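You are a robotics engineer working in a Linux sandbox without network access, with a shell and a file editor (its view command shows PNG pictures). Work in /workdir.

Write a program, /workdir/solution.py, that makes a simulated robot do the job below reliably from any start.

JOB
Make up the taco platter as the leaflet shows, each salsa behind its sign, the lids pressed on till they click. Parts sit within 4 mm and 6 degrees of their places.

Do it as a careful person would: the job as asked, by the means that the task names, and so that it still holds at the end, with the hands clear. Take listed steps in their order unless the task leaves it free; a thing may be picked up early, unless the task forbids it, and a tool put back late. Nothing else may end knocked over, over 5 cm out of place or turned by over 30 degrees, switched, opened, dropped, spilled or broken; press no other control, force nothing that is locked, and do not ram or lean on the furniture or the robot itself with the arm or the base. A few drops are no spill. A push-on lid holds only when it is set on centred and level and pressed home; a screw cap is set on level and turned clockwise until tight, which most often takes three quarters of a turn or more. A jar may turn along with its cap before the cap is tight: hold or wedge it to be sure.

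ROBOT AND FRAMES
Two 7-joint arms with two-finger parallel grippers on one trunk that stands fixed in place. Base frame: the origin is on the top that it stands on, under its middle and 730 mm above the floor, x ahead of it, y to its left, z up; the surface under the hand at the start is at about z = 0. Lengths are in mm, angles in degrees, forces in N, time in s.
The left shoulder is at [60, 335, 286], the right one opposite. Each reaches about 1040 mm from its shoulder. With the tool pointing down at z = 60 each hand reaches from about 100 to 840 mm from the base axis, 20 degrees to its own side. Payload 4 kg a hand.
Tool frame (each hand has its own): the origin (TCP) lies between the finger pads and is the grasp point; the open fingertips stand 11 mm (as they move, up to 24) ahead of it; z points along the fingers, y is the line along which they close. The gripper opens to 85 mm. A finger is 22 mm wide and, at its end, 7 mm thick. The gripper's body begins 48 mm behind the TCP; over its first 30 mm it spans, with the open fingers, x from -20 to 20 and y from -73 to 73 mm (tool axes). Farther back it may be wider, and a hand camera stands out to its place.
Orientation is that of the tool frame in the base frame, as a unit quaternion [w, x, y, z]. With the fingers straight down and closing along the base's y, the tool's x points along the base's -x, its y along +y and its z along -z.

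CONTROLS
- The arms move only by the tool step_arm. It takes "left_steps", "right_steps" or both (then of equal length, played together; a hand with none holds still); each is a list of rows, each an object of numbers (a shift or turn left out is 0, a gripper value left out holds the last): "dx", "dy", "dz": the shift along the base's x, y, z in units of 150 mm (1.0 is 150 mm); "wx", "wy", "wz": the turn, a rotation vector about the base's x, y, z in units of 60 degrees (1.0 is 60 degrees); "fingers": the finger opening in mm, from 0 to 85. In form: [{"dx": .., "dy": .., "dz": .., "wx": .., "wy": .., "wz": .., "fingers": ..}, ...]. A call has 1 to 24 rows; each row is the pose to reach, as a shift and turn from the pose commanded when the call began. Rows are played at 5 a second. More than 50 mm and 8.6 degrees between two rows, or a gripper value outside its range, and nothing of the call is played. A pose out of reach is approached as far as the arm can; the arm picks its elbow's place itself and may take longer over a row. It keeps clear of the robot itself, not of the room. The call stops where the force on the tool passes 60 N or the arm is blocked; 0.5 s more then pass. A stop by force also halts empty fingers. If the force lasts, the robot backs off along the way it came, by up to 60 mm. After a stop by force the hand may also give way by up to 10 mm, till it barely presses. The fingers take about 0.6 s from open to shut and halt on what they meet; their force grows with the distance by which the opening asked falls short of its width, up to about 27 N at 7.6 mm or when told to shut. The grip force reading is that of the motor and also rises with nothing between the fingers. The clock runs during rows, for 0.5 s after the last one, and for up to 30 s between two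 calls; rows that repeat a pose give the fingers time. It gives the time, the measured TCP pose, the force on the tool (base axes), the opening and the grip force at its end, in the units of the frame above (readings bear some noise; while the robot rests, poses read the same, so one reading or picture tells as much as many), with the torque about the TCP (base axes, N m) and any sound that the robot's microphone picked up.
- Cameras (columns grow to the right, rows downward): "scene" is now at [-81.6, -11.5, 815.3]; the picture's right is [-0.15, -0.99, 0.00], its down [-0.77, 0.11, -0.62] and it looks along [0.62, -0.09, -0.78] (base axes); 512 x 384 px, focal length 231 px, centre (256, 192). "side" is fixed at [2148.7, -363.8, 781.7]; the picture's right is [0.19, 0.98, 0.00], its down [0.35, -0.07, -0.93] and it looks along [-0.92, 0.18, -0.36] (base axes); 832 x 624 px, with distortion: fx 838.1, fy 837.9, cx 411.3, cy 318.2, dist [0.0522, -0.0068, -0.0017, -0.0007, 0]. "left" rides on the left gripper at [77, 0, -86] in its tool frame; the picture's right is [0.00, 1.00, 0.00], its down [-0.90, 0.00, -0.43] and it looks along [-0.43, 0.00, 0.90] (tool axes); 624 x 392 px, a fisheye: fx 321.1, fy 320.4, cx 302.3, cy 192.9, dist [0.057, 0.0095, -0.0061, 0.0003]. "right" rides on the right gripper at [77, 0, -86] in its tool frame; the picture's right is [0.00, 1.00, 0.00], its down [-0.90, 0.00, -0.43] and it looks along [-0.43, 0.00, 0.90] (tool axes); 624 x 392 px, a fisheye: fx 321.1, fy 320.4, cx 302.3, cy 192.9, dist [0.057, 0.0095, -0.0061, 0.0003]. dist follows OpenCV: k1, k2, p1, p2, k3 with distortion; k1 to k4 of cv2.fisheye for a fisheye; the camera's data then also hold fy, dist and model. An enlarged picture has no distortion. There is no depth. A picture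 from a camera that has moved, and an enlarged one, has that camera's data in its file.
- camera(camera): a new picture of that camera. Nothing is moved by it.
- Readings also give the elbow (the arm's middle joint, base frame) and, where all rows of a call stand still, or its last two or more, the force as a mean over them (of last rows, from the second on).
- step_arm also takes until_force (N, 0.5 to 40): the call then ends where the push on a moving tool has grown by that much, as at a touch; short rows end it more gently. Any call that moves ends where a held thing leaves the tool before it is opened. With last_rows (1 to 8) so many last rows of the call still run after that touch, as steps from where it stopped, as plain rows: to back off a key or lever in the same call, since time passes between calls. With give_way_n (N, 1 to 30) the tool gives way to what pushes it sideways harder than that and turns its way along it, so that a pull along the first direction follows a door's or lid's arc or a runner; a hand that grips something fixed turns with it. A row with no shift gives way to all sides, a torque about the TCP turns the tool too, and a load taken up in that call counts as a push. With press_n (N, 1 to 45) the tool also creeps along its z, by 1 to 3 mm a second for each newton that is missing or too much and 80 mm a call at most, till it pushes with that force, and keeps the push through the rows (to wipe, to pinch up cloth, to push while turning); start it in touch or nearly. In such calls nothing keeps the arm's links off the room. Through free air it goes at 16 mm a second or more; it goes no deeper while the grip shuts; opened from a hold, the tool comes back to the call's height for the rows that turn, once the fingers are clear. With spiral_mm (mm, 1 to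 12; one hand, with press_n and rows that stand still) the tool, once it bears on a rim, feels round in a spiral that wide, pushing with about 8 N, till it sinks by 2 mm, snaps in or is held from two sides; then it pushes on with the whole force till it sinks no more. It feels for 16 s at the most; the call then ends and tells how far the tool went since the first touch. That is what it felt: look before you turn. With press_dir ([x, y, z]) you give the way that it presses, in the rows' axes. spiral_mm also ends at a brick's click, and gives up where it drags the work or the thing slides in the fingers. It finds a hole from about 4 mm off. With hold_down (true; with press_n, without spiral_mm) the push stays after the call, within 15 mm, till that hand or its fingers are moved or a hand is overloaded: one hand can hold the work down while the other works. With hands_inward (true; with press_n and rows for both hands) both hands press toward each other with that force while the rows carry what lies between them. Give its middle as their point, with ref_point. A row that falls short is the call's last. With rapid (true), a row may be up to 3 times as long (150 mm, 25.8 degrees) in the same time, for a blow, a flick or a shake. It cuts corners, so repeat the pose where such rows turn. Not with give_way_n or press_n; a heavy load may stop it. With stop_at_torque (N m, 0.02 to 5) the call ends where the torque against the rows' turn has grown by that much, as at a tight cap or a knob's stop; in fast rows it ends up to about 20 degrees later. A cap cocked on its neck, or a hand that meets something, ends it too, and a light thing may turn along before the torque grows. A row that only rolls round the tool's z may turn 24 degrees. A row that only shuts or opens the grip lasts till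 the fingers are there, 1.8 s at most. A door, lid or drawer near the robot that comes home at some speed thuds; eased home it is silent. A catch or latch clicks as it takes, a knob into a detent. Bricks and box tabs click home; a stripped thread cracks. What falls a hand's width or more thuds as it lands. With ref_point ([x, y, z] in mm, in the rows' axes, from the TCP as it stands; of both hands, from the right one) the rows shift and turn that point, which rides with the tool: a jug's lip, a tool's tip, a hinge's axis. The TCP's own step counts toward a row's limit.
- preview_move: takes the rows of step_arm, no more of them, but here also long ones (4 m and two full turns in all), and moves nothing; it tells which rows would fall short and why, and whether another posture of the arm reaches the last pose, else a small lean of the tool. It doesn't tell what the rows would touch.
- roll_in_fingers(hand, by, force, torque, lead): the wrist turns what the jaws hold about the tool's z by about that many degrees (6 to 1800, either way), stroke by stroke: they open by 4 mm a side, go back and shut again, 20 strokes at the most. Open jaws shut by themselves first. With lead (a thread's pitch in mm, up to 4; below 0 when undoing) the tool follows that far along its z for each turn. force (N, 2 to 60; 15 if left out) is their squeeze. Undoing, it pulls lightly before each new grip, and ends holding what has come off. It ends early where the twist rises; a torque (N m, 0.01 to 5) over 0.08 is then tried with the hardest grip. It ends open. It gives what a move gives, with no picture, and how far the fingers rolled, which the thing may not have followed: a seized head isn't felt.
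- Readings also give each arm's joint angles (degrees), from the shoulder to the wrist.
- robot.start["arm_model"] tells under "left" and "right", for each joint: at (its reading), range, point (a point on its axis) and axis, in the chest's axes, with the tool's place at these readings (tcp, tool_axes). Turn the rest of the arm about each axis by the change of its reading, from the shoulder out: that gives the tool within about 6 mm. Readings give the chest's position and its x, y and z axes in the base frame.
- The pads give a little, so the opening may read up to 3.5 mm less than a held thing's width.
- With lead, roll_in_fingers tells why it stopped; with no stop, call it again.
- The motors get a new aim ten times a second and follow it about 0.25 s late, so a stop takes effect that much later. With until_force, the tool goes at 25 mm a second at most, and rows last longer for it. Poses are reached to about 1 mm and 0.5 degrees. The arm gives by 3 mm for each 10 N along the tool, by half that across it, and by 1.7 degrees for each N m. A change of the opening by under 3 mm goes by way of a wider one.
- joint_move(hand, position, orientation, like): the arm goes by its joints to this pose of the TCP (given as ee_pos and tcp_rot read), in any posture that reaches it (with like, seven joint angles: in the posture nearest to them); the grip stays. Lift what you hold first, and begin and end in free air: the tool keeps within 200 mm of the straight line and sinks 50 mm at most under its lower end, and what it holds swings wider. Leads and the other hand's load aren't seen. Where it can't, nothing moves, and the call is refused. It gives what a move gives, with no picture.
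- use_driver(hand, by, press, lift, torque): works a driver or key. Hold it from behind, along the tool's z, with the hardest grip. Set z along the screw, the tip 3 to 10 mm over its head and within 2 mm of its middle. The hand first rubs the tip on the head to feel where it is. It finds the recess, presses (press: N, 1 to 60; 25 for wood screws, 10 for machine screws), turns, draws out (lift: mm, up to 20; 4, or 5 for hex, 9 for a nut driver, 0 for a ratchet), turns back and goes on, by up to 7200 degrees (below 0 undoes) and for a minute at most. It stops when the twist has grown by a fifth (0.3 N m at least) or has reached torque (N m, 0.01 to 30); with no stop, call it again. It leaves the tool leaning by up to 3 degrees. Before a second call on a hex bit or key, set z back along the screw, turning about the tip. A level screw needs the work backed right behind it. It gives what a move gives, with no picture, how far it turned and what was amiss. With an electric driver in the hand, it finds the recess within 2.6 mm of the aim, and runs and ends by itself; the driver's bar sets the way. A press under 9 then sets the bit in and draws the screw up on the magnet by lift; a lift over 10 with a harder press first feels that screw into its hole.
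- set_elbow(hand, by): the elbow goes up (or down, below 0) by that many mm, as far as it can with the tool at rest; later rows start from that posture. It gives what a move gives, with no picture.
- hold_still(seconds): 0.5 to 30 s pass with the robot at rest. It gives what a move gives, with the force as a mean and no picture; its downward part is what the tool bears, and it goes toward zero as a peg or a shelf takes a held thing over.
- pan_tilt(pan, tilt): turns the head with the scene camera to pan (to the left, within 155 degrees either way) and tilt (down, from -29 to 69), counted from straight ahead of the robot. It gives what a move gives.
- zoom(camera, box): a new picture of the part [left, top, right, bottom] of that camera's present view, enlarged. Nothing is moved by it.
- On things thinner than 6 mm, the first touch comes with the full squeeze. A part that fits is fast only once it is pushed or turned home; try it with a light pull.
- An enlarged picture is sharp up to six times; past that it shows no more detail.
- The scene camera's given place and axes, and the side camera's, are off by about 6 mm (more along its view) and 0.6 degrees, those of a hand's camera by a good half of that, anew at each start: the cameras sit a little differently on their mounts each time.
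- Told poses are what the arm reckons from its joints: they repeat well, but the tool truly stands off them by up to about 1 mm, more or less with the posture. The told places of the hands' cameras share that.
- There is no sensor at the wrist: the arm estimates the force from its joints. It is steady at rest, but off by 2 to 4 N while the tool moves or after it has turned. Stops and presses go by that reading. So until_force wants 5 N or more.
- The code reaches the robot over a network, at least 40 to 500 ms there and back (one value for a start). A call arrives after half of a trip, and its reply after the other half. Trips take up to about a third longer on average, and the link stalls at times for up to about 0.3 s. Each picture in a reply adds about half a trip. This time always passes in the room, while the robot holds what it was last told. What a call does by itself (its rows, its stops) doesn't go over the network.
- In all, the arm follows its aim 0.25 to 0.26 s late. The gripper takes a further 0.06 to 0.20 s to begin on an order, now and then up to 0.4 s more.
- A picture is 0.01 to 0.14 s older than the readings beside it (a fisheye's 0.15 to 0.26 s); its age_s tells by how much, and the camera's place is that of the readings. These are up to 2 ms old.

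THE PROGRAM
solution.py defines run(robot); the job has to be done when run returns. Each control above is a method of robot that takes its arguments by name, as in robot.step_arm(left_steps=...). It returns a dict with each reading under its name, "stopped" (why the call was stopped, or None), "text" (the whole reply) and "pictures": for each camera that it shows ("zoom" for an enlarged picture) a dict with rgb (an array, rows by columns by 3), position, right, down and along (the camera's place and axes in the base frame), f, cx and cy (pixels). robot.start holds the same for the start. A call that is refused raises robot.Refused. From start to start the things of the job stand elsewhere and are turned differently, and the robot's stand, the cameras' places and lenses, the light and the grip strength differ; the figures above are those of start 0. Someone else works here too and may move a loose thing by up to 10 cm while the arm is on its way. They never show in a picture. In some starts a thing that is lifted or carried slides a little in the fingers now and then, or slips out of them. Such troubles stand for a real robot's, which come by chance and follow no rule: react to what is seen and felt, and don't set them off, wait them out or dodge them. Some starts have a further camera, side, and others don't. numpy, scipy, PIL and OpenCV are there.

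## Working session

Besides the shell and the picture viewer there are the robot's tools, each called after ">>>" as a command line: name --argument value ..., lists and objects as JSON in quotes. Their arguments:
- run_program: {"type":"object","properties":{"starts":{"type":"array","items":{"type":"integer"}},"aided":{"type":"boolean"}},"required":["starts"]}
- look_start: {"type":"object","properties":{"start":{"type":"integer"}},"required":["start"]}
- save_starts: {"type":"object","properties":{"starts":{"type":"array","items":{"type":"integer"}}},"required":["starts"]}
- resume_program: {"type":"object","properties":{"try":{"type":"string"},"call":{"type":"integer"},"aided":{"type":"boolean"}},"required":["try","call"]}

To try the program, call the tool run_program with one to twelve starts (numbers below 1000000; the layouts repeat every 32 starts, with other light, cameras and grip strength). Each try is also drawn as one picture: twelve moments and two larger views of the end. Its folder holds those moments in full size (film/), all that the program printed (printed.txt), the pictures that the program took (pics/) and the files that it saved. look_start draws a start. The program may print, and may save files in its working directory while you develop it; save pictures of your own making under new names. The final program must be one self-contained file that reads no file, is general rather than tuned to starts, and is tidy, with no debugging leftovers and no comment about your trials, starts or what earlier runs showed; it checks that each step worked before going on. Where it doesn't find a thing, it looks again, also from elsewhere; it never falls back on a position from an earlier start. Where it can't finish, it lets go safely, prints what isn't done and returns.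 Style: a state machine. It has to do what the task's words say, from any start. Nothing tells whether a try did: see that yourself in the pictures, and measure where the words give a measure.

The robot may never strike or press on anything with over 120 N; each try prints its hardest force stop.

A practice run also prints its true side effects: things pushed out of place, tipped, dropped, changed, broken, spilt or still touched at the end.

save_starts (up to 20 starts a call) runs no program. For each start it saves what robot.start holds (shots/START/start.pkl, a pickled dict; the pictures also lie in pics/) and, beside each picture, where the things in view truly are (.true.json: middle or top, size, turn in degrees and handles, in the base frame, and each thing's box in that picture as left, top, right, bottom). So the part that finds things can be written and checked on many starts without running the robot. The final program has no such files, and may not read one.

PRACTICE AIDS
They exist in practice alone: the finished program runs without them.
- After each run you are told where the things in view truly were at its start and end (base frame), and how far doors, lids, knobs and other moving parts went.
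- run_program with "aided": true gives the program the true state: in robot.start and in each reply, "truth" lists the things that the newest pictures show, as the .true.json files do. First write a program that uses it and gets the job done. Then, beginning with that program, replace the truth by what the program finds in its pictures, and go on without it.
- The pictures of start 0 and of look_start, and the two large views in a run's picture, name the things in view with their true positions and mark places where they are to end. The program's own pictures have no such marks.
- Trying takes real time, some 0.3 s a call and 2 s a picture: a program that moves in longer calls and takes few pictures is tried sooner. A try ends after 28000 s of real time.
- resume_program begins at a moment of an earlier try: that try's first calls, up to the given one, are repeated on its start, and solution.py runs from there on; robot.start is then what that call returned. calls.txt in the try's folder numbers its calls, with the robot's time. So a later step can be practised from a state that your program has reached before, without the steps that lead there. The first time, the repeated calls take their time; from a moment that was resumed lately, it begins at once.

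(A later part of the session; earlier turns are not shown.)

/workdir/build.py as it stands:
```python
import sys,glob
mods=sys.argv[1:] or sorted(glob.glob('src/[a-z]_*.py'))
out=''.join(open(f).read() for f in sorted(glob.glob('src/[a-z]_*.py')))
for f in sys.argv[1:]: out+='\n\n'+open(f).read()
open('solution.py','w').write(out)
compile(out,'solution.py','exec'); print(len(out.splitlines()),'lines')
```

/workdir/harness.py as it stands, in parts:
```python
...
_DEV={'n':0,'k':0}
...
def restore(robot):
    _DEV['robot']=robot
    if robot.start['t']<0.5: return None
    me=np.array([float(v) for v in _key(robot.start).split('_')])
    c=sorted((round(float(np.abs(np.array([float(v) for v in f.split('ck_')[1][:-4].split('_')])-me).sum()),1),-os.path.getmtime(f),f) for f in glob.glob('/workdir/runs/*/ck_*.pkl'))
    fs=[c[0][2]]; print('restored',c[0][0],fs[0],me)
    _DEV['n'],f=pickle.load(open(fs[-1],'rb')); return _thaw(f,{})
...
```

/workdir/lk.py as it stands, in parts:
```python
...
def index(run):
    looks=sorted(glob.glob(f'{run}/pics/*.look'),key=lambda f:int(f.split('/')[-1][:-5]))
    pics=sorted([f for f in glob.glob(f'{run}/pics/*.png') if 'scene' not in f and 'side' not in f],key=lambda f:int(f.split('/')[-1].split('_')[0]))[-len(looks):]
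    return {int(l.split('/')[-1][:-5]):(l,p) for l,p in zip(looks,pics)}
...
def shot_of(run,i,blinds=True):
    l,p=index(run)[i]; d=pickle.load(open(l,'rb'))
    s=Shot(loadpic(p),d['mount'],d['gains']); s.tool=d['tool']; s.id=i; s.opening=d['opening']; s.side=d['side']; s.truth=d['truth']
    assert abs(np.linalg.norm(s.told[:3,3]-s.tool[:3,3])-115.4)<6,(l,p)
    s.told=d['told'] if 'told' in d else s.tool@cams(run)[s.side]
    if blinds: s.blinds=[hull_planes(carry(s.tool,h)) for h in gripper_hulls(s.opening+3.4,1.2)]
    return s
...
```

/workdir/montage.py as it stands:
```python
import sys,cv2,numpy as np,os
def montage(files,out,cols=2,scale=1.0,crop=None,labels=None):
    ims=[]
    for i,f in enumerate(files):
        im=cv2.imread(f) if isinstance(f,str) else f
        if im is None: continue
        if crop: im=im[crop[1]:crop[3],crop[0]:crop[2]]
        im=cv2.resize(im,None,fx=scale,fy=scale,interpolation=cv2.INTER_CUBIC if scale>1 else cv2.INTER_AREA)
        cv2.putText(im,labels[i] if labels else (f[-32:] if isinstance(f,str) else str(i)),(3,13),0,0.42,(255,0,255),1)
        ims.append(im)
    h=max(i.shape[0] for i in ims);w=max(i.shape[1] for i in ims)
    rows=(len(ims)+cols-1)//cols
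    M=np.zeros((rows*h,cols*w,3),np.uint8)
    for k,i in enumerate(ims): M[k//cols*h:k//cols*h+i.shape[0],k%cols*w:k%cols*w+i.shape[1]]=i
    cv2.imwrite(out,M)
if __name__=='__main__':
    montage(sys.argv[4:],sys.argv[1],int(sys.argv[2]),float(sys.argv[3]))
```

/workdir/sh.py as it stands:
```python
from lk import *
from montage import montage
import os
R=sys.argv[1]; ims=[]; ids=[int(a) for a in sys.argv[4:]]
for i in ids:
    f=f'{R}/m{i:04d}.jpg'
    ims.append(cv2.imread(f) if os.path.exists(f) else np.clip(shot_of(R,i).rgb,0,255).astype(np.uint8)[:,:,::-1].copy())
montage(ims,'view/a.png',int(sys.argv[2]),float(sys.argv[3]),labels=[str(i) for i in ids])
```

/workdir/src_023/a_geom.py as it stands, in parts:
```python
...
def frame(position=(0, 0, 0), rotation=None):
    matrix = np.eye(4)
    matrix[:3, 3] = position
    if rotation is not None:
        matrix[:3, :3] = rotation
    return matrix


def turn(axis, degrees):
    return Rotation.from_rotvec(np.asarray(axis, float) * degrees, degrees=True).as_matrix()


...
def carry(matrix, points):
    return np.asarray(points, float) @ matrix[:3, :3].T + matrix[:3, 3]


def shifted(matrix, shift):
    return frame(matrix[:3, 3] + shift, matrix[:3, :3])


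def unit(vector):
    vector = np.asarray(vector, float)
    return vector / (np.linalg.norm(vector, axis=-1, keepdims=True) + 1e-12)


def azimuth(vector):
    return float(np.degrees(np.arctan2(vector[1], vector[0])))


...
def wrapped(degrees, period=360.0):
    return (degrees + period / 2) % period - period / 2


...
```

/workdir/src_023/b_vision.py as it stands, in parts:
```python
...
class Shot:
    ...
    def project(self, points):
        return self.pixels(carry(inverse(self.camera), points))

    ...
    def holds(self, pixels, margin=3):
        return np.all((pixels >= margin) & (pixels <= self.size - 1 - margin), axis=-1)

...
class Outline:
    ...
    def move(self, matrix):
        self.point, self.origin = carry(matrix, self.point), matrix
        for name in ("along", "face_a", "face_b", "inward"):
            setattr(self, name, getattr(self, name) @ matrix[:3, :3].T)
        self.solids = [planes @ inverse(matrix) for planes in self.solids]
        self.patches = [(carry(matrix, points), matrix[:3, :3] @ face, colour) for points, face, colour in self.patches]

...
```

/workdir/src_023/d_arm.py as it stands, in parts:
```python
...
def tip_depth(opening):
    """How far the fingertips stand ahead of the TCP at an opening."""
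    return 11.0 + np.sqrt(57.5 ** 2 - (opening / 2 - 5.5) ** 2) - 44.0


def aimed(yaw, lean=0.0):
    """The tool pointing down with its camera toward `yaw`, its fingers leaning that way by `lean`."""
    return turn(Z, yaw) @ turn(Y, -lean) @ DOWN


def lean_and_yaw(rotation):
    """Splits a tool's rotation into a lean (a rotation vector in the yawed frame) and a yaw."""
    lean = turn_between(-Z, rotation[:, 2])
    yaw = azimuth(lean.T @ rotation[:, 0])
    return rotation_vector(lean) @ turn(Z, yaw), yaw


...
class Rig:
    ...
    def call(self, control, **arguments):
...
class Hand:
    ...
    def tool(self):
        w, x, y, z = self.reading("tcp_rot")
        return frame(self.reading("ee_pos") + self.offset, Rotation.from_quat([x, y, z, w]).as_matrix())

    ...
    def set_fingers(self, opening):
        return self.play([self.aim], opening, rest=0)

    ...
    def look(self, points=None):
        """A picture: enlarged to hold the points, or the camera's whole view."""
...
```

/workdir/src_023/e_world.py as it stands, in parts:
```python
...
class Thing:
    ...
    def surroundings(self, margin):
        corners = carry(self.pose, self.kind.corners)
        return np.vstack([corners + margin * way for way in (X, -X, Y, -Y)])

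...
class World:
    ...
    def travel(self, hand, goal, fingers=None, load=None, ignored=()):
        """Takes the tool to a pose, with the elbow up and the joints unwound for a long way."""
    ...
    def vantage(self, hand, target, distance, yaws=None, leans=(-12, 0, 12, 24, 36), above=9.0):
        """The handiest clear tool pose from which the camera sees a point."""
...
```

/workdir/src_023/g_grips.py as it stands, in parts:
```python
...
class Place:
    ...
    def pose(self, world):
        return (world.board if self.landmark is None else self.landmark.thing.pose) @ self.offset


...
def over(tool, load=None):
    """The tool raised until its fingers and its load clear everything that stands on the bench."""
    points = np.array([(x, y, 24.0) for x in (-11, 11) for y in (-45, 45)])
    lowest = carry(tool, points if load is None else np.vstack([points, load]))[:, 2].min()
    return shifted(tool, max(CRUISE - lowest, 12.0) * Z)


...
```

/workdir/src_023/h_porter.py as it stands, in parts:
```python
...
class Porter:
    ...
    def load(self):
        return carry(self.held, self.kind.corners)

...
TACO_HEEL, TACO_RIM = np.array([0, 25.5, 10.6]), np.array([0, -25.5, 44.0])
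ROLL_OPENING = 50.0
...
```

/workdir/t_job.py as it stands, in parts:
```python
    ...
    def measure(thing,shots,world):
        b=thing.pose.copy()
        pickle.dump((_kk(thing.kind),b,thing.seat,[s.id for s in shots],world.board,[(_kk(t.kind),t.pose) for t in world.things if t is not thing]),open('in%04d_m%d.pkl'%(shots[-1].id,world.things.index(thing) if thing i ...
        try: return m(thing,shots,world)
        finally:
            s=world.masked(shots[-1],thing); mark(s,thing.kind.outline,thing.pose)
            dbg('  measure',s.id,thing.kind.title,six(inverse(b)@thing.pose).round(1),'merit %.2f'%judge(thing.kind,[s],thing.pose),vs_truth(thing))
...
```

```bash
cd /workdir; grep -n -B2 -A6 "^ROLL" runs/023_start44/dbg.txt | cut -c1-200 | head -80; ls runs | tail -20
```

```text
98-RELEASE @ 164 t 293
99-  measure 167 taco [ 0.2 -0.2  0.   0.   0.1 -0.4] merit 0.44 | beef taco d=[-0.3  0.2  0.4] tilt 12.0/78
100:ROLL @ 167 t 297
101-  measure 173 taco [ 0.4  3.1 13.  77.8  0.5  1. ] merit 0.49 | beef taco d=[-0.4  2.1  2.4] tilt 77.8/78
102-  SETBACK the taco did not stay upright
103-RECOVER @ 173 t 310
104-SEARCH @ 174 t 312
105-  measure 180 taco [-0.4 -1.6 -0.4 -0.2  1.1 -0.4] merit 0.12 | beef taco d=[ 0.6 -0.3 -3.4] tilt 78.5/78
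106-  measure 182 taco [ 0.  -0.1 -0.5  0.5 -0.6  0.8] merit 0.13 | beef taco d=[ 0.5 -0.3 -3.2] tilt 78.6/78
--
155-RELEASE @ 287 t 516
156-  measure 290 taco [ 0.8  0.2 -0.3  0.   0.   0. ] merit 0.42 | beef taco d=[-1.3 -0.4  0.2] tilt 12.0/78
157:ROLL @ 290 t 520
158-  measure 298 taco [-1.7  5.5 12.8 78.1 -0.   0.1] merit 0.52 | beef taco d=[1.3 1.2 1.9] tilt 78.1/78
159-  SETBACK the taco did not stay upright
160-RECOVER @ 298 t 540
161-SEARCH @ 299 t 542
162-  measure 305 taco [-0.5  4.  -1.   1.3  0.7 -3. ] merit 0.58 | beef taco d=[1.6 0.5 2.2] tilt 79.3/78
163-  board [615.1  25.3  28. ] ['red', 'green', 'orange', 'white'] [array([ 3.3, -1.5, -9.4]), array([-2.7, -3. , -1.2])] [-0.68 -0.45  0.  ]
--
180-RELEASE @ 325 t 587
181-  measure 328 taco [ 0.1 -0.9 -0.1  0.   0.1 -0.2] merit 0.44 | beef taco d=[-0.3  0.6  0.5] tilt 12.0/78
182:ROLL @ 328 t 590
183-  measure 335 taco [ 2.1  3.2 13.9 77.9 -2.  -0.9] merit 0.56 | beef taco d=[-1.6  1.8  3.3] tilt 77.9/78
184-  SETBACK the taco did not stay upright
185-RECOVER @ 335 t 604
186-SEARCH @ 336 t 607
187-  measure 342 taco [-0.6 -0.7 -0.7  0.4  0.4 -0.6] merit 0.12 | beef taco d=[-0.3 -1.  -3.1] tilt 78.6/78
188-  measure 344 taco [-0.4 -0.6 -0.1  0.2  0.2 -0.2] merit 0.16 | beef taco d=[ 0.3 -1.  -2.8] tilt 78.3/78
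--
207-RELEASE @ 378 t 677
208-  measure 381 taco [ 0.7 -0.2 -0.1  0.   0.1 -0.6] merit 0.38 | beef taco d=[ 0.2 -0.4  0.4] tilt 12.0/78
209:ROLL @ 381 t 681
210-  measure 387 taco [ 0.8  4.1 13.6 78.7 -0.1  1.6] merit 0.52 | beef taco d=[-0.1  1.8  2.5] tilt 78.7/78
211-  SETBACK the taco did not stay upright
212-RECOVER @ 387 t 694
213-SEARCH @ 388 t 697
214-  measure 394 taco [ 1.3  2.1 -0.4 -1.1 -0.1  0.6] merit 0.58 | beef taco d=[0.2 0.8 2. ] tilt 77.6/78
215-  board [615.1  25.3  28. ] ['red', 'green', 'orange', 'white'] [array([ 3.3, -1.5, -9.4]), array([-2.7, -3. , -1.2])] [-0.68 -0.45  0.  ]
--
232-RELEASE @ 415 t 738
233-  measure 418 taco [ 0.2 -0.7  0.1 -0.   0.  -0.3] merit 0.57 | beef taco d=[0.3 0.5 0.7] tilt 12.0/78
234:ROLL @ 418 t 742
235-  measure 424 taco [ 0.4  3.9 13.2 79.   1.4  0.6] merit 0.56 | beef taco d=[-1.5  1.6  2.4] tilt 79.0/78
236-  SETBACK the taco did not stay upright
237-RECOVER @ 424 t 755
238-SEARCH @ 425 t 757
239-  measure 431 taco [ 0.3  1.1 -0.9 -0.5  0.1  0.2] merit 0.14 | beef taco d=[-0.3 -0.6 -3.5] tilt 78.8/78
240-  measure 433 taco [ 0.2  1.1 -0.8 -0.4  0.1  0.3] merit 0.21 | beef taco d=[-0.1 -0.5 -3.5] tilt 78.7/78
--
258-RELEASE @ 452 t 799
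259-  measure 455 taco [ 0.9 -0.3 -0.2 -0.   0.  -0.2] merit 0.22 | beef taco d=[1.3 0.7 0.3] tilt 12.0/78
260:ROLL @ 455 t 803
261-  measure 461 taco [-0.4  2.7 14.  80.   0.5  1.1] merit 0.57 | beef taco d=[0.2 1.9 2.3] tilt 80.0/78
262-  SETBACK the taco did not stay upright
263-RECOVER @ 461 t 816
264-SEARCH @ 462 t 819
265-  measure 468 taco [ 1.1  1.9  0.1 -1.3 -0.1  0.6] merit 0.58 | beef taco d=[1.  0.9 1.9] tilt 77.6/78
266-  board [615.1  25.3  28. ] ['red', 'green', 'orange', 'white'] [array([ 3.3, -1.5, -9.4]), array([-2.7, -3. , -1.2])] [-0.68 -0.45  0.  ]
--
283-RELEASE @ 485 t 856
284-  measure 488 taco [-0.  -0.4 -0.1  0.   0.1 -0.1] merit 0.43 | beef taco d=[0.4 0.8 0.6] tilt 12.0/78
285:ROLL @ 488 t 859
286-  measure 494 taco [ 1.4  3.6 13.6 78.2 -0.9  0.2] merit 0.56 | beef taco d=[-1.2  1.9  2.9] tilt 78.2/78
287-  SETBACK the taco did not stay upright
288-FINISH @ 494 t 872
018_start37
018_start38
019_start37
020_start37
021_start33
021_start35
021_start36
021_start38
021_start44
021_start52
022_start38
023_start35
023_start38
023_start44
023_start45
023_start50
023_start62
024_start38
024_start44
024_start45
```

```bash
cd /workdir; awk '$1>=164 && $1<=174' runs/023_start44/log.txt | cut -c1-220; python sh.py runs/023_start44 2 0.6 167 173; python - <<'E'
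from lk import *
for i in (167,173):
    s=shot_of('runs/023_start44',i)
    print([t for t in s.truth if 'beef' in t['name']])
E
```

```text
164 293.2 step_arm r 17 {'until_force': 5.5} [455.6, -235.0, 46.6] F [-0.9, 0.6, 0.6] w 48.5 14.2 elb [ 287. -317.  640.] j [  5.  33.  -9. 127.  13.   8.  66.] stopped in row 12 (right hand): the force on the tool chang
165 294.5 step_arm r 1 {} [455.7, -235.1, 46.6] F [-0.4, 0.2, -0.5] w 68.6 0.0 elb [ 287. -320.  640.] j [  4.  33.  -9. 127.  14.   8.  66.] None []
166 296.7 step_arm r 8 {} [455.6, -235.5, 129.5] F [-0.2, -0.3, -1.0] w 68.6 0.2 elb [ 213. -345.  678.] j [ -4.  22. -18. 122.   9.  24.  70.] None []
168 298.1 step_arm r 1 {} [455.5, -235.6, 129.5] F [-0.3, -0.1, -1.0] w 50.2 0.0 elb [ 212. -345.  678.] j [ -4.  22. -18. 122.   9.  24.  70.] None []
169 299.3 step_arm r 3 {} [468.3, -234.5, 120.4] F [-0.9, 0.0, -0.5] w 50.2 0.2 elb [ 266. -330.  653.] j [  2.  30. -16. 107.  11.  44.  67.] None []
170 304.4 step_arm r 22 {'until_force': 9.0} [435.7, -234.6, 79.5] F [0.7, -0.1, -0.7] w 50.2 0.1 elb [ 276. -323.  647.] j [  4.  31. -14. 116.  13.  34.  63.] None []
171 308.2 step_arm r 16 {'until_force': 9.0} [389.8, -233.9, 84.7] F [0.6, -0.7, 0.3] w 50.2 0.0 elb [ 249. -321.  662.] j [  4.  27. -15. 123.  12.  32.  61.] None []
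172 309.6 step_arm r 4 {} [390.4, -233.8, 120.4] F [-0.7, -0.4, -0.2] w 50.2 0.1 elb [ 219. -329.  676.] j [  2.  22. -17. 121.  10.  38.  63.] None []
174 312.5 step_arm r 5 {} [390.1, -234.0, 139.9] F [-1.1, 0.5, 0.0] w 50.2 0.0 elb [ 203. -332.  682.] j [  1.  20. -18. 119.   9.  42.  65.] None []
[{'name': 'beef taco', 'centre': [460.0, -235.0, 28.0], 'size': [44.0, 123.0, 51.0], 'yaw': 0.0, 'tilt': 78, 'foot_top_z': [2.0, 55.0]}, {'name': 'beef taco', 'centre': [567.0, -17.0, 57.0], 'size': [44.0, 123.0, 51.0], 'yaw': 90.0, 'tilt': 0, 'foot_top_z': [31.0, 82.0]}, {'name': 'beef taco', 'centre': [567.0, 49.0, 57.0], 'size': [44.0, 123.0, 51.0], 'yaw': 90.0, 'tilt': 0, 'foot_top_z': [31.0, 82.0]}]
[{'name': 'beef taco', 'centre': [448.0, -236.0, 28.0], 'size': [44.0, 123.0, 51.0], 'yaw': 1.0, 'tilt': 78, 'foot_top_z': [2.0, 55.0]}, {'name': 'beef taco', 'centre': [567.0, -17.0, 57.0], 'size': [44.0, 123.0, 51.0], 'yaw': 90.0, 'tilt': 0, 'foot_top_z': [31.0, 82.0]}, {'name': 'beef taco', 'centre': [567.0, 49.0, 57.0], 'size': [44.0, 123.0, 51.0], 'yaw': 90.0, 'tilt': 0, 'foot_top_z': [31.0, 82.0]}]
```

View /workdir/view/a.png

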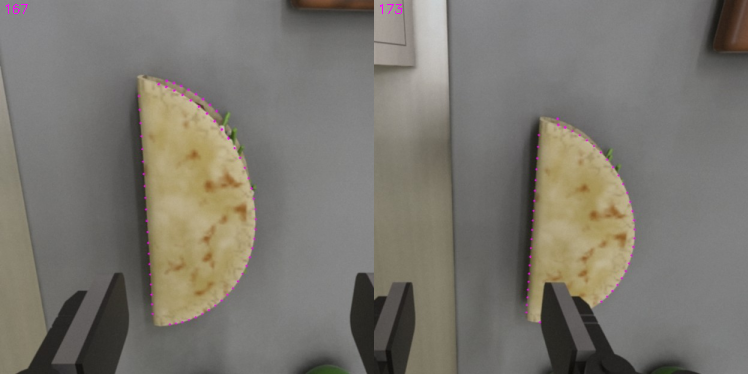

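```bash
cd /workdir; cat > t_roll.py <<'E'
def run(robot):
    job=restore(robot); job.rig.readings.update(robot.start)
    for h in job.hands: h.aim=h.tool
    thing,world,hand=job.porter.thing,job.world,job.porter.hand
    def tr(label):
        hand.rig.call('camera',camera=hand.side)
        t=min([t for t in _DEV['truth'] if 'taco' in t['name']],key=lambda t:np.linalg.norm(np.array(t['centre'])-thing.middle))
        print(label,hand.tool[:3,3].round(1),t['centre'],t['tilt']); return t
    def refind():
        world.travel(hand,world.vantage(hand,thing.middle,220,[lean_and_yaw(hand.tool[:3,:3])[1]]))
        t=tr('  after')
        if t['tilt']<30: return False
        thing.pose=shifted(thing.pose,(np.array(t['centre'])-thing.middle)*(1,1,0)); measure(thing,[hand.look(thing.surroundings(30))],world); return True
    yaw0=lean_and_yaw(hand.tool[:3,:3])[1]
    for name,lean,depth,path in (('flat',0,5,[(6,0),(12,0),(18,0)]),('steep',16,24,[(4,6),(9,15),(15,25),(22,34),(30,39),(45,42),(60,38)])):
        heel,axis=carry(thing.pose,TACO_HEEL),-thing.pose[:3,0]; back=unit(np.cross(axis,Z)); rim=carry(thing.pose,TACO_RIM)
        way=1 if abs(wrapped(azimuth(axis)-yaw0))<90 else -1
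        R=turn(axis,lean)@aimed(azimuth(way*axis)); b=turn(axis,lean)@back; up=-R[:,2]
        P=lambda tip: frame(tip+b*ROLL_OPENING/2*1+tip_depth(ROLL_OPENING)*up,R)
        tip=rim-depth*up
        print(name,'rim',rim.round(1),'heel',heel.round(1),back.round(2))
        hand.set_fingers(ROLL_OPENING+ (20 if lean else 0)); 
        if lean: P=lambda tip: frame(tip+b*35+tip_depth(70)*up,R)
        world.travel(hand,over(P(tip-12*back)))
        hand.move(P(tip-12*back),pace=10); hand.move(P(tip),pace=4); tr(' 0')
        for dx,dz in path:
            hand.move(P(tip+dx*back+dz*Z),pace=3); tr(' %d,%d'%(dx,dz))
        hand.move(over(hand.tool),pace=12)
        if not refind(): break
E
python build.py harness.py t_job.py t_roll.py
```

```text
2336 lines
```

>>> resume_program --try "023_start44" --call 167 --aided true

```text
start 44: the program ran to its end; ended at 335 s after 38 calls; force stops 0; side effects: none; picture: runs/025_start44/film.png
truly, at the start (base frame, mm): serving board middle [615.0, 25.0, 28.0], turned 90.0 degrees; steel taco rack middle [357.0, -253.0, 27.0], turned 4.0 degrees; black salsa rail middle [430.0, 25.0, 19.0], turned 90.0 degrees; beef taco middle [644.0, -481.0, 16.0], turned -103.0 degrees; beef taco middle [655.0, -295.0, 38.0], turned 90.0 degrees; beef taco middle [655.0, -215.0, 38.0], turned 90.0 degrees; lime half middle [460.0, -373.0, 24.0], turned -178.0 degrees; lime half middle [539.0, -371.0, 24.0], turned 96.0 degrees; red salsa cup middle [605.0, 260.0, 33.0], turned 90.0 degrees; red salsa sign middle [600.0, 440.0, 34.0], turned 90.0 degrees; green salsa cup middle [722.0, 290.0, 33.0], turned 142.0 degrees; green salsa sign middle [450.0, 440.0, 34.0], turned 90.0 degrees; orange salsa cup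 middle [332.0, 482.0, 24.0], turned -89.0 degrees; orange salsa sign middle [675.0, 440.0, 34.0], turned 90.0 degrees; white salsa cup middle [618.0, 533.0, 21.0], turned 131.0 degrees; white salsa sign middle [525.0, 440.0, 34.0], turned 90.0 degrees
truly, at the end (base frame, mm): serving board middle [615.0, 25.0, 28.0], turned 90.0 degrees; steel taco rack middle [567.0, -18.0, 44.0], turned -90.0 degrees; black salsa rail middle [668.0, 25.0, 35.0], turned 90.0 degrees; beef taco middle [435.0, -236.0, 28.0], turned 0.0 degrees; beef taco middle [567.0, -17.0, 57.0], turned 90.0 degrees; beef taco middle [567.0, 49.0, 57.0], turned 90.0 degrees; lime half middle [460.0, -373.0, 24.0], turned -178.0 degrees; lime half middle [539.0, -371.0, 24.0], turned 96.0 degrees; red salsa cup middle [605.0, 260.0, 33.0], turned 90.0 degrees; red salsa sign middle [600.0, 440.0, 34.0], turned 90.0 degrees; green salsa cup middle [722.0, 290.0, 33.0], turned 142.0 degrees; green salsa sign middle [450.0, 440.0, 34.0], turned 90.0 degrees; orange salsa cup middle [332.0, 482.0, 24.0], turned -89.0 degrees; orange salsa sign middle [675.0, 440.0, 34.0], turned 90.0 degrees; white salsa cup middle [618.0, 533.0, 21.0], turned 131.0 degrees; white salsa sign middle [525.0, 440.0, 34.0], turned 90.0 degrees
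restored 0.5 /workdir/runs/023_start44/ck_296.7_469.4_-235.5.pkl [ 296.8  469.7 -235.6]
flat rim [ 480.1 -234.9   55.3] heel [ 437.1 -234.7   12. ] [-1.    0.01  0.  ]
 0 [ 455.4 -234.6   71.2] [460.0, -235.0, 28.0] 78
 6,0 [ 448.9 -234.7   71.5] [453.0, -235.0, 28.0] 78
 12,0 [ 443.4 -234.9   71.1] [448.0, -235.0, 28.0] 78
 18,0 [ 437.1 -234.5   71.4] [442.0, -235.0, 28.0] 78
  after [ 459.5 -249.2  152.6] [441.0, -235.0, 28.0] 78
steep rim [ 462.6 -234.1   52.8] heel [ 419.  -235.9   10.1] [-1.   -0.01  0.  ]
 0 [ 431.5 -234.3   35.8] [441.0, -235.0, 28.0] 78
 4,6 [ 427.3 -235.    41.4] [440.0, -235.0, 28.0] 78
 9,15 [ 421.8 -235.5   50.5] [437.0, -235.0, 28.0] 78
 15,25 [ 416.1 -235.2   60.5] [435.0, -236.0, 28.0] 78
 22,34 [ 408.8 -234.5   69.5] [435.0, -236.0, 28.0] 78
 30,39 [ 401.3 -235.2   74.9] [435.0, -236.0, 28.0] 78
 45,42 [ 386.3 -235.5   77.7] [435.0, -236.0, 28.0] 78
 60,38 [ 370.7 -235.6   73.7] [435.0, -236.0, 28.0] 78
  after [ 441.4 -249.5  149.7] [435.0, -236.0, 28.0] 78
```

```bash
cd /workdir; grep -n "green sign" runs/023_start62/dbg.txt | cut -c1-160 | tail; tail -40 runs/023_start62/dbg.txt | cut -c1-150 | head -24; python - <<'E'
from lk import *
R='runs/023_start62'; ix=index(R); ids=sorted(ix)
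out=[]
for i in ids[-60:]:
    s=shot_of(R,i); p=np.array([[602,203,14.]])
    u=s.project(p)
    if s.holds(u,40)[0]: out.append((i,round(np.linalg.norm(s.project(p+[50,0,0])-u))))
print(out)
E
```

```text
363:  SETBACK the green sign is not in sight
366:CHOOSE @ 589 t 1161 green sign cpu 0.0
368:  measure 606 green sign [0. 0. 0. 0. 0. 0.] merit -0.41 | green salsa sign d=[-17.4  10.6  20. ] tilt 0.0/90
369:  measure 608 green sign [0. 0. 0. 0. 0. 0.] merit -1.50 | green salsa sign d=[19.  10.8 20. ] tilt 0.0/90
370:  SETBACK the green sign is not in sight
373:CHOOSE @ 610 t 1209 green sign cpu 0.0
375:  measure 626 green sign [16.4  3.5  0.  -0.  -0.  -0. ] merit 0.00 | green salsa sign d=[-9.7  5.5 20. ] tilt 0.0/90
376:  measure 628 green sign [0. 0. 0. 0. 0. 0.] merit -0.44 | green salsa sign d=[29.5  1.3 20. ] tilt 0.0/90
377:  measure 630 green sign [0. 0. 0. 0. 0. 0.] merit -0.44 | green salsa sign d=[10.2  7.6 20. ] tilt 0.0/90
378:  SETBACK the green sign is not in sight
  SETBACK the green sign is not in sight
  board [ 666.  -124.3   28. ] ['red', 'green', 'orange', 'white'] [array([-1.2,  1.7,  1.3]), array([-1.2, -2.8,  3.5])] [ 1.15 -0.32  0.  ]
RECOVER @ 524 t 1033
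CHOOSE @ 526 t 1039 green sign cpu 0.0
SEARCH @ 526 t 1039
  measure 543 green sign [0. 0. 0. 0. 0. 0.] merit -0.44 | green salsa sign d=[-17.7  10.8  20. ] tilt 0.0/90
  measure 545 green sign [0. 0. 0. 0. 0. 0.] merit -1.50 | green salsa sign d=[18.7 10.9 20. ] tilt 0.0/90
  SETBACK the green sign is not in sight
  board [ 666.  -124.3   28. ] ['red', 'green', 'orange', 'white'] [array([-1.2,  1.7,  1.3]), array([-1.2, -2.8,  3.5])] [ 1.15 -0.32  0.  ]
RECOVER @ 545 t 1079
CHOOSE @ 547 t 1087 green sign cpu 0.0
SEARCH @ 547 t 1087
  measure 563 green sign [15.9  3.8 -0.  -0.  -0.  -0.1] merit 0.00 | green salsa sign d=[-9.7  5.3 20. ] tilt 0.0/90
  measure 565 green sign [0. 0. 0. 0. 0. 0.] merit -0.44 | green salsa sign d=[29.9  1.6 20. ] tilt 0.0/90
  measure 567 green sign [19.5 -9.4 -0.   0.   0.  -0. ] merit 0.00 | green salsa sign d=[30.1 -2.2 20. ] tilt 0.0/90
  SETBACK the green sign is not in sight
  board [ 666.  -124.3   28. ] ['red', 'green', 'orange', 'white'] [array([-1.2,  1.7,  1.3]), array([-1.2, -2.8,  3.5])] [ 1.15 -0.32  0.  ]
RECOVER @ 567 t 1119
CHOOSE @ 569 t 1124 green sign cpu 0.0
SEARCH @ 569 t 1124
  measure 585 green sign [0. 0. 0. 0. 0. 0.] merit -0.44 | green salsa sign d=[-7.8 -1.2 20. ] tilt 0.0/90
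  measure 587 green sign [0. 0. 0. 0. 0. 0.] merit -1.49 | green salsa sign d=[28.4 -1.  20. ] tilt 0.0/90
  SETBACK the green sign is not in sight
  board [ 666.  -124.3   28. ] ['red', 'green', 'orange', 'white'] [array([-1.2,  1.7,  1.3]), array([-1.2, -2.8,  3.5])] [ 1.15 -0.32  0.  ]
[(482, 152), (496, 96), (498, 60), (500, 205), (502, 253), (504, 221), (518, 79), (520, 53), (522, 200), (524, 194), (539, 53), (541, 52), (543, 140), (545, 152), (559, 95), (561, 60), (563, 252), (565, 206), (567, 220), (581, 78), (583, 53), (585, 199), (587, 195), (602, 53), (604, 52), (606, 141), (608, 152), (622, 95), (624, 60), (626, 253), (628, 206), (630, 221)]
```

```bash
cd /workdir; python - <<'E'
from lk import *
from montage import montage
R='runs/023_start62'
ims=[np.clip(shot_of(R,i).rgb,0,255).astype(np.uint8)[:,:,::-1].copy() for i in (502,500,496)]
s=shot_of(R,502); print([t for t in s.truth if 'green salsa sign' in t['name']])
im=cv2.imread('start0/pics/000_side.png'); print(im.shape)
montage(ims,'view/a.png',3,0.6)
E
grep -n "green sign" runs/023_start62/dbg.txt | head -5; grep -n -A12 "CHOOSE.*green sign" runs/023_start62/dbg.txt | head -30 | cut -c1-150; grep -h "thud" runs/0*/dbg.txt | wc -l
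```

```text
[{'name': 'green salsa sign', 'centre': [602.0, 203.0, 14.0], 'size': [50.0, 3.0, 44.0], 'yaw': 90.0, 'tilt': 90, 'foot_top_z': [12.0, 15.0]}]
(624, 832, 3)
19:    green sign [500. 291.  34.] 0 | green salsa sign d=[0.  0.8 0. ] tilt 0.0/0
305:CHOOSE @ 423 t 844 green sign cpu 0.6
307:  measure 426 green sign [ 0.3  0.1 -0.1  0.  -0.   0.1] merit 0.53 | green salsa sign d=[ 0.3  0.9 -0.1] tilt 0.0/0
308:  measure 429 green sign [ 0.  -0.2 -0.   0.  -0.  -0. ] merit 0.53 | green salsa sign d=[ 0.4  0.6 -0.1] tilt 0.0/0
317:  measure 458 green sign [0. 0. 0. 0. 0. 0.] merit -0.44 | green salsa sign d=[-7.6 -1.4 20. ] tilt 0.0/90
305:CHOOSE @ 423 t 844 green sign cpu 0.6
306-APPROACH @ 423 t 844
307-  measure 426 green sign [ 0.3  0.1 -0.1  0.  -0.   0.1] merit 0.53 | green salsa sign d=[ 0.3  0.9 -0.1] tilt 0.0/0
308-  measure 429 green sign [ 0.  -0.2 -0.   0.  -0.  -0. ] merit 0.53 | green salsa sign d=[ 0.4  0.6 -0.1] tilt 0.0/0
309-TAKE @ 429 t 854
310-  grip left lean 26.0 cost 4.7 0.0 0.0 9.0 9.0 stopover
311-  width 49.9 34.6
312-PUT @ 435 t 866
313-  call 436 stopped in row 9 (left hand): the held thing left the tool; the commanded pose is now the measured one None
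314-  SETBACK the left arm was stopped (stopped in row 9 (left hand): the held thing left the tool; the commanded pose is now the measured one)
315-RECOVER @ 436 t 869
316-SEARCH @ 438 t 872
317-  measure 458 green sign [0. 0. 0. 0. 0. 0.] merit -0.44 | green salsa sign d=[-7.6 -1.4 20. ] tilt 0.0/90
--
322:CHOOSE @ 462 t 918 green sign cpu 0.0
323-SEARCH @ 462 t 918
324-  measure 480 green sign [0. 0. 0. 0. 0. 0.] merit -0.45 | green salsa sign d=[-17.3  10.8  20. ] tilt 0.0/90
325-  measure 482 green sign [0. 0. 0. 0. 0. 0.] merit -1.50 | green salsa sign d=[19.1 10.9 20. ] tilt 0.0/90
326-  SETBACK the green sign is not in sight
327-  board [ 666.  -124.3   28. ] ['red', 'green', 'orange', 'white'] [array([-1.2,  1.7,  1.3]), array([-1.2, -2.8,  3.5])] [ 1.15 -0.32  0.  ]
328-RECOVER @ 482 t 959
329:CHOOSE @ 484 t 967 green sign cpu 0.0
330-SEARCH @ 484 t 967
331-  measure 500 green sign [0. 0. 0. 0. 0. 0.] merit -0.44 | green salsa sign d=[29.8  1.3 20. ] tilt 0.0/90
332-  measure 502 green sign [16.  -1.2  0.   0.  -0.   0. ] merit 0.00 | green salsa sign d=[-9.9  6.2 20. ] tilt 0.0/90
333-  measure 504 green sign [19.9 -9.6 -0.   0.   0.  -0.1] merit 0.00 | green salsa sign d=[30.2 -2.  20. ] tilt 0.0/90
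334-  SETBACK the green sign is not in sight
335-  board [ 666.  -124.3   28. ] ['red', 'green', 'orange', 'white'] [array([-1.2,  1.7,  1.3]), array([-1.2, -2.8,  3.5])] [ 1.15 -0.32  0.  ]
336-RECOVER @ 504 t 998
337:CHOOSE @ 506 t 1004 green sign cpu 0.0
0
```

View /workdir/view/a.png

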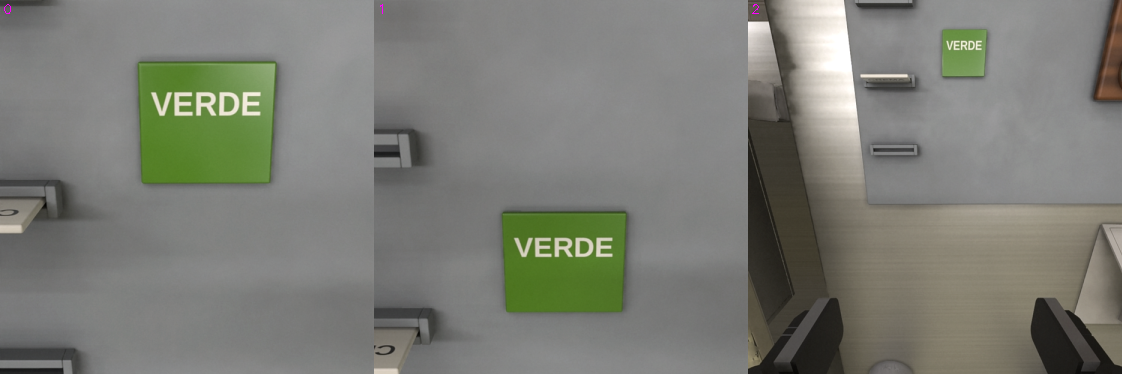

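```bash
cd /workdir; python - <<'E'
from lk import *
from montage import montage
ims=[]
for run in ['runs/023_start62','runs/023_start35','runs/023_start38']:
  best={}
  for i in sorted(index(run)):
    d=pickle.load(open(index(run)[i][0],'rb'))
    for t in d['truth'] or []:
        if 'sign' in t['name'] and t['tilt']<10:
            eye=d['told'][:3,3] if 'told' in d else carry(d['tool'],(77,0,-86)); v=eye-t['centre']
            sc=unit(v)[0]/np.linalg.norm(v)*250
            if sc>0.2: best[i,t['name']]=(sc,t['centre'])
  k=0
  for (i,n),(sc,c) in sorted(best.items(),key=lambda o:-o[1][0]):
    s=shot_of(run,i); u=s.project(np.array([c]))[0]
    if s.holds(u[None],60)[0]:
        x,y=u.astype(int); ims.append(np.clip(s.rgb[max(0,y-150):y+150,max(0,x-150):x+150],0,255).astype(np.uint8)[:,:,::-1].copy()); k+=1; print(run,i,n,round(sc,2))
        if k==1: break
ims=[cv2.resize(i,(300,300)) for i in ims]
montage(ims,'view/a.png',3,1.0)
E
```

```text
runs/023_start62 412 red salsa sign 0.41
runs/023_start35 38 green salsa sign 0.28
runs/023_start38 567 red salsa sign 1.19
```

View /workdir/view/a.png

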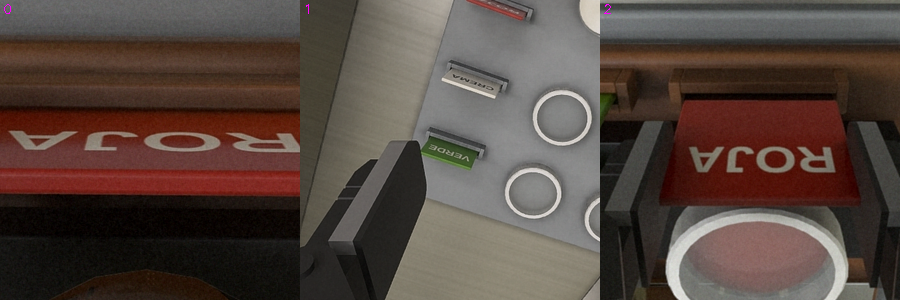

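```bash
cd /workdir; python - <<'E'
from lk import *
from montage import montage
ims=[]
for run in ['runs/023_start62','runs/023_start35','runs/023_start38']:
  best={}
  for i in sorted(index(run)):
    d=pickle.load(open(index(run)[i][0],'rb'))
    for t in d['truth'] or []:
        if 'sign' in t['name'] and t['tilt']<10:
            eye=d['told'][:3,3] if 'told' in d else carry(d['tool'],(77,0,-86)); v=eye-t['centre']
            sc=-unit(v)[0]/np.linalg.norm(v)*250
            if sc>0.2: best[i,t['name']]=(sc,t['centre'])
  k=0
  for (i,n),(sc,c) in sorted(best.items(),key=lambda o:-o[1][0]):
    s=shot_of(run,i); u=s.project(np.array([c]))[0]
    if s.holds(u[None],60)[0]:
        x,y=u.astype(int); ims.append(np.clip(s.rgb[max(0,y-150):y+150,max(0,x-150):x+150],0,255).astype(np.uint8)[:,:,::-1].copy()); k+=1; print(run,i,n,round(sc,2))
        if k==1: break
ims=[cv2.resize(i,(300,300)) for i in ims]
montage(ims,'view/a.png',3,1.0)
E
```

```text
runs/023_start62 236 red salsa sign 0.41
runs/023_start35 461 white salsa sign 0.31
```

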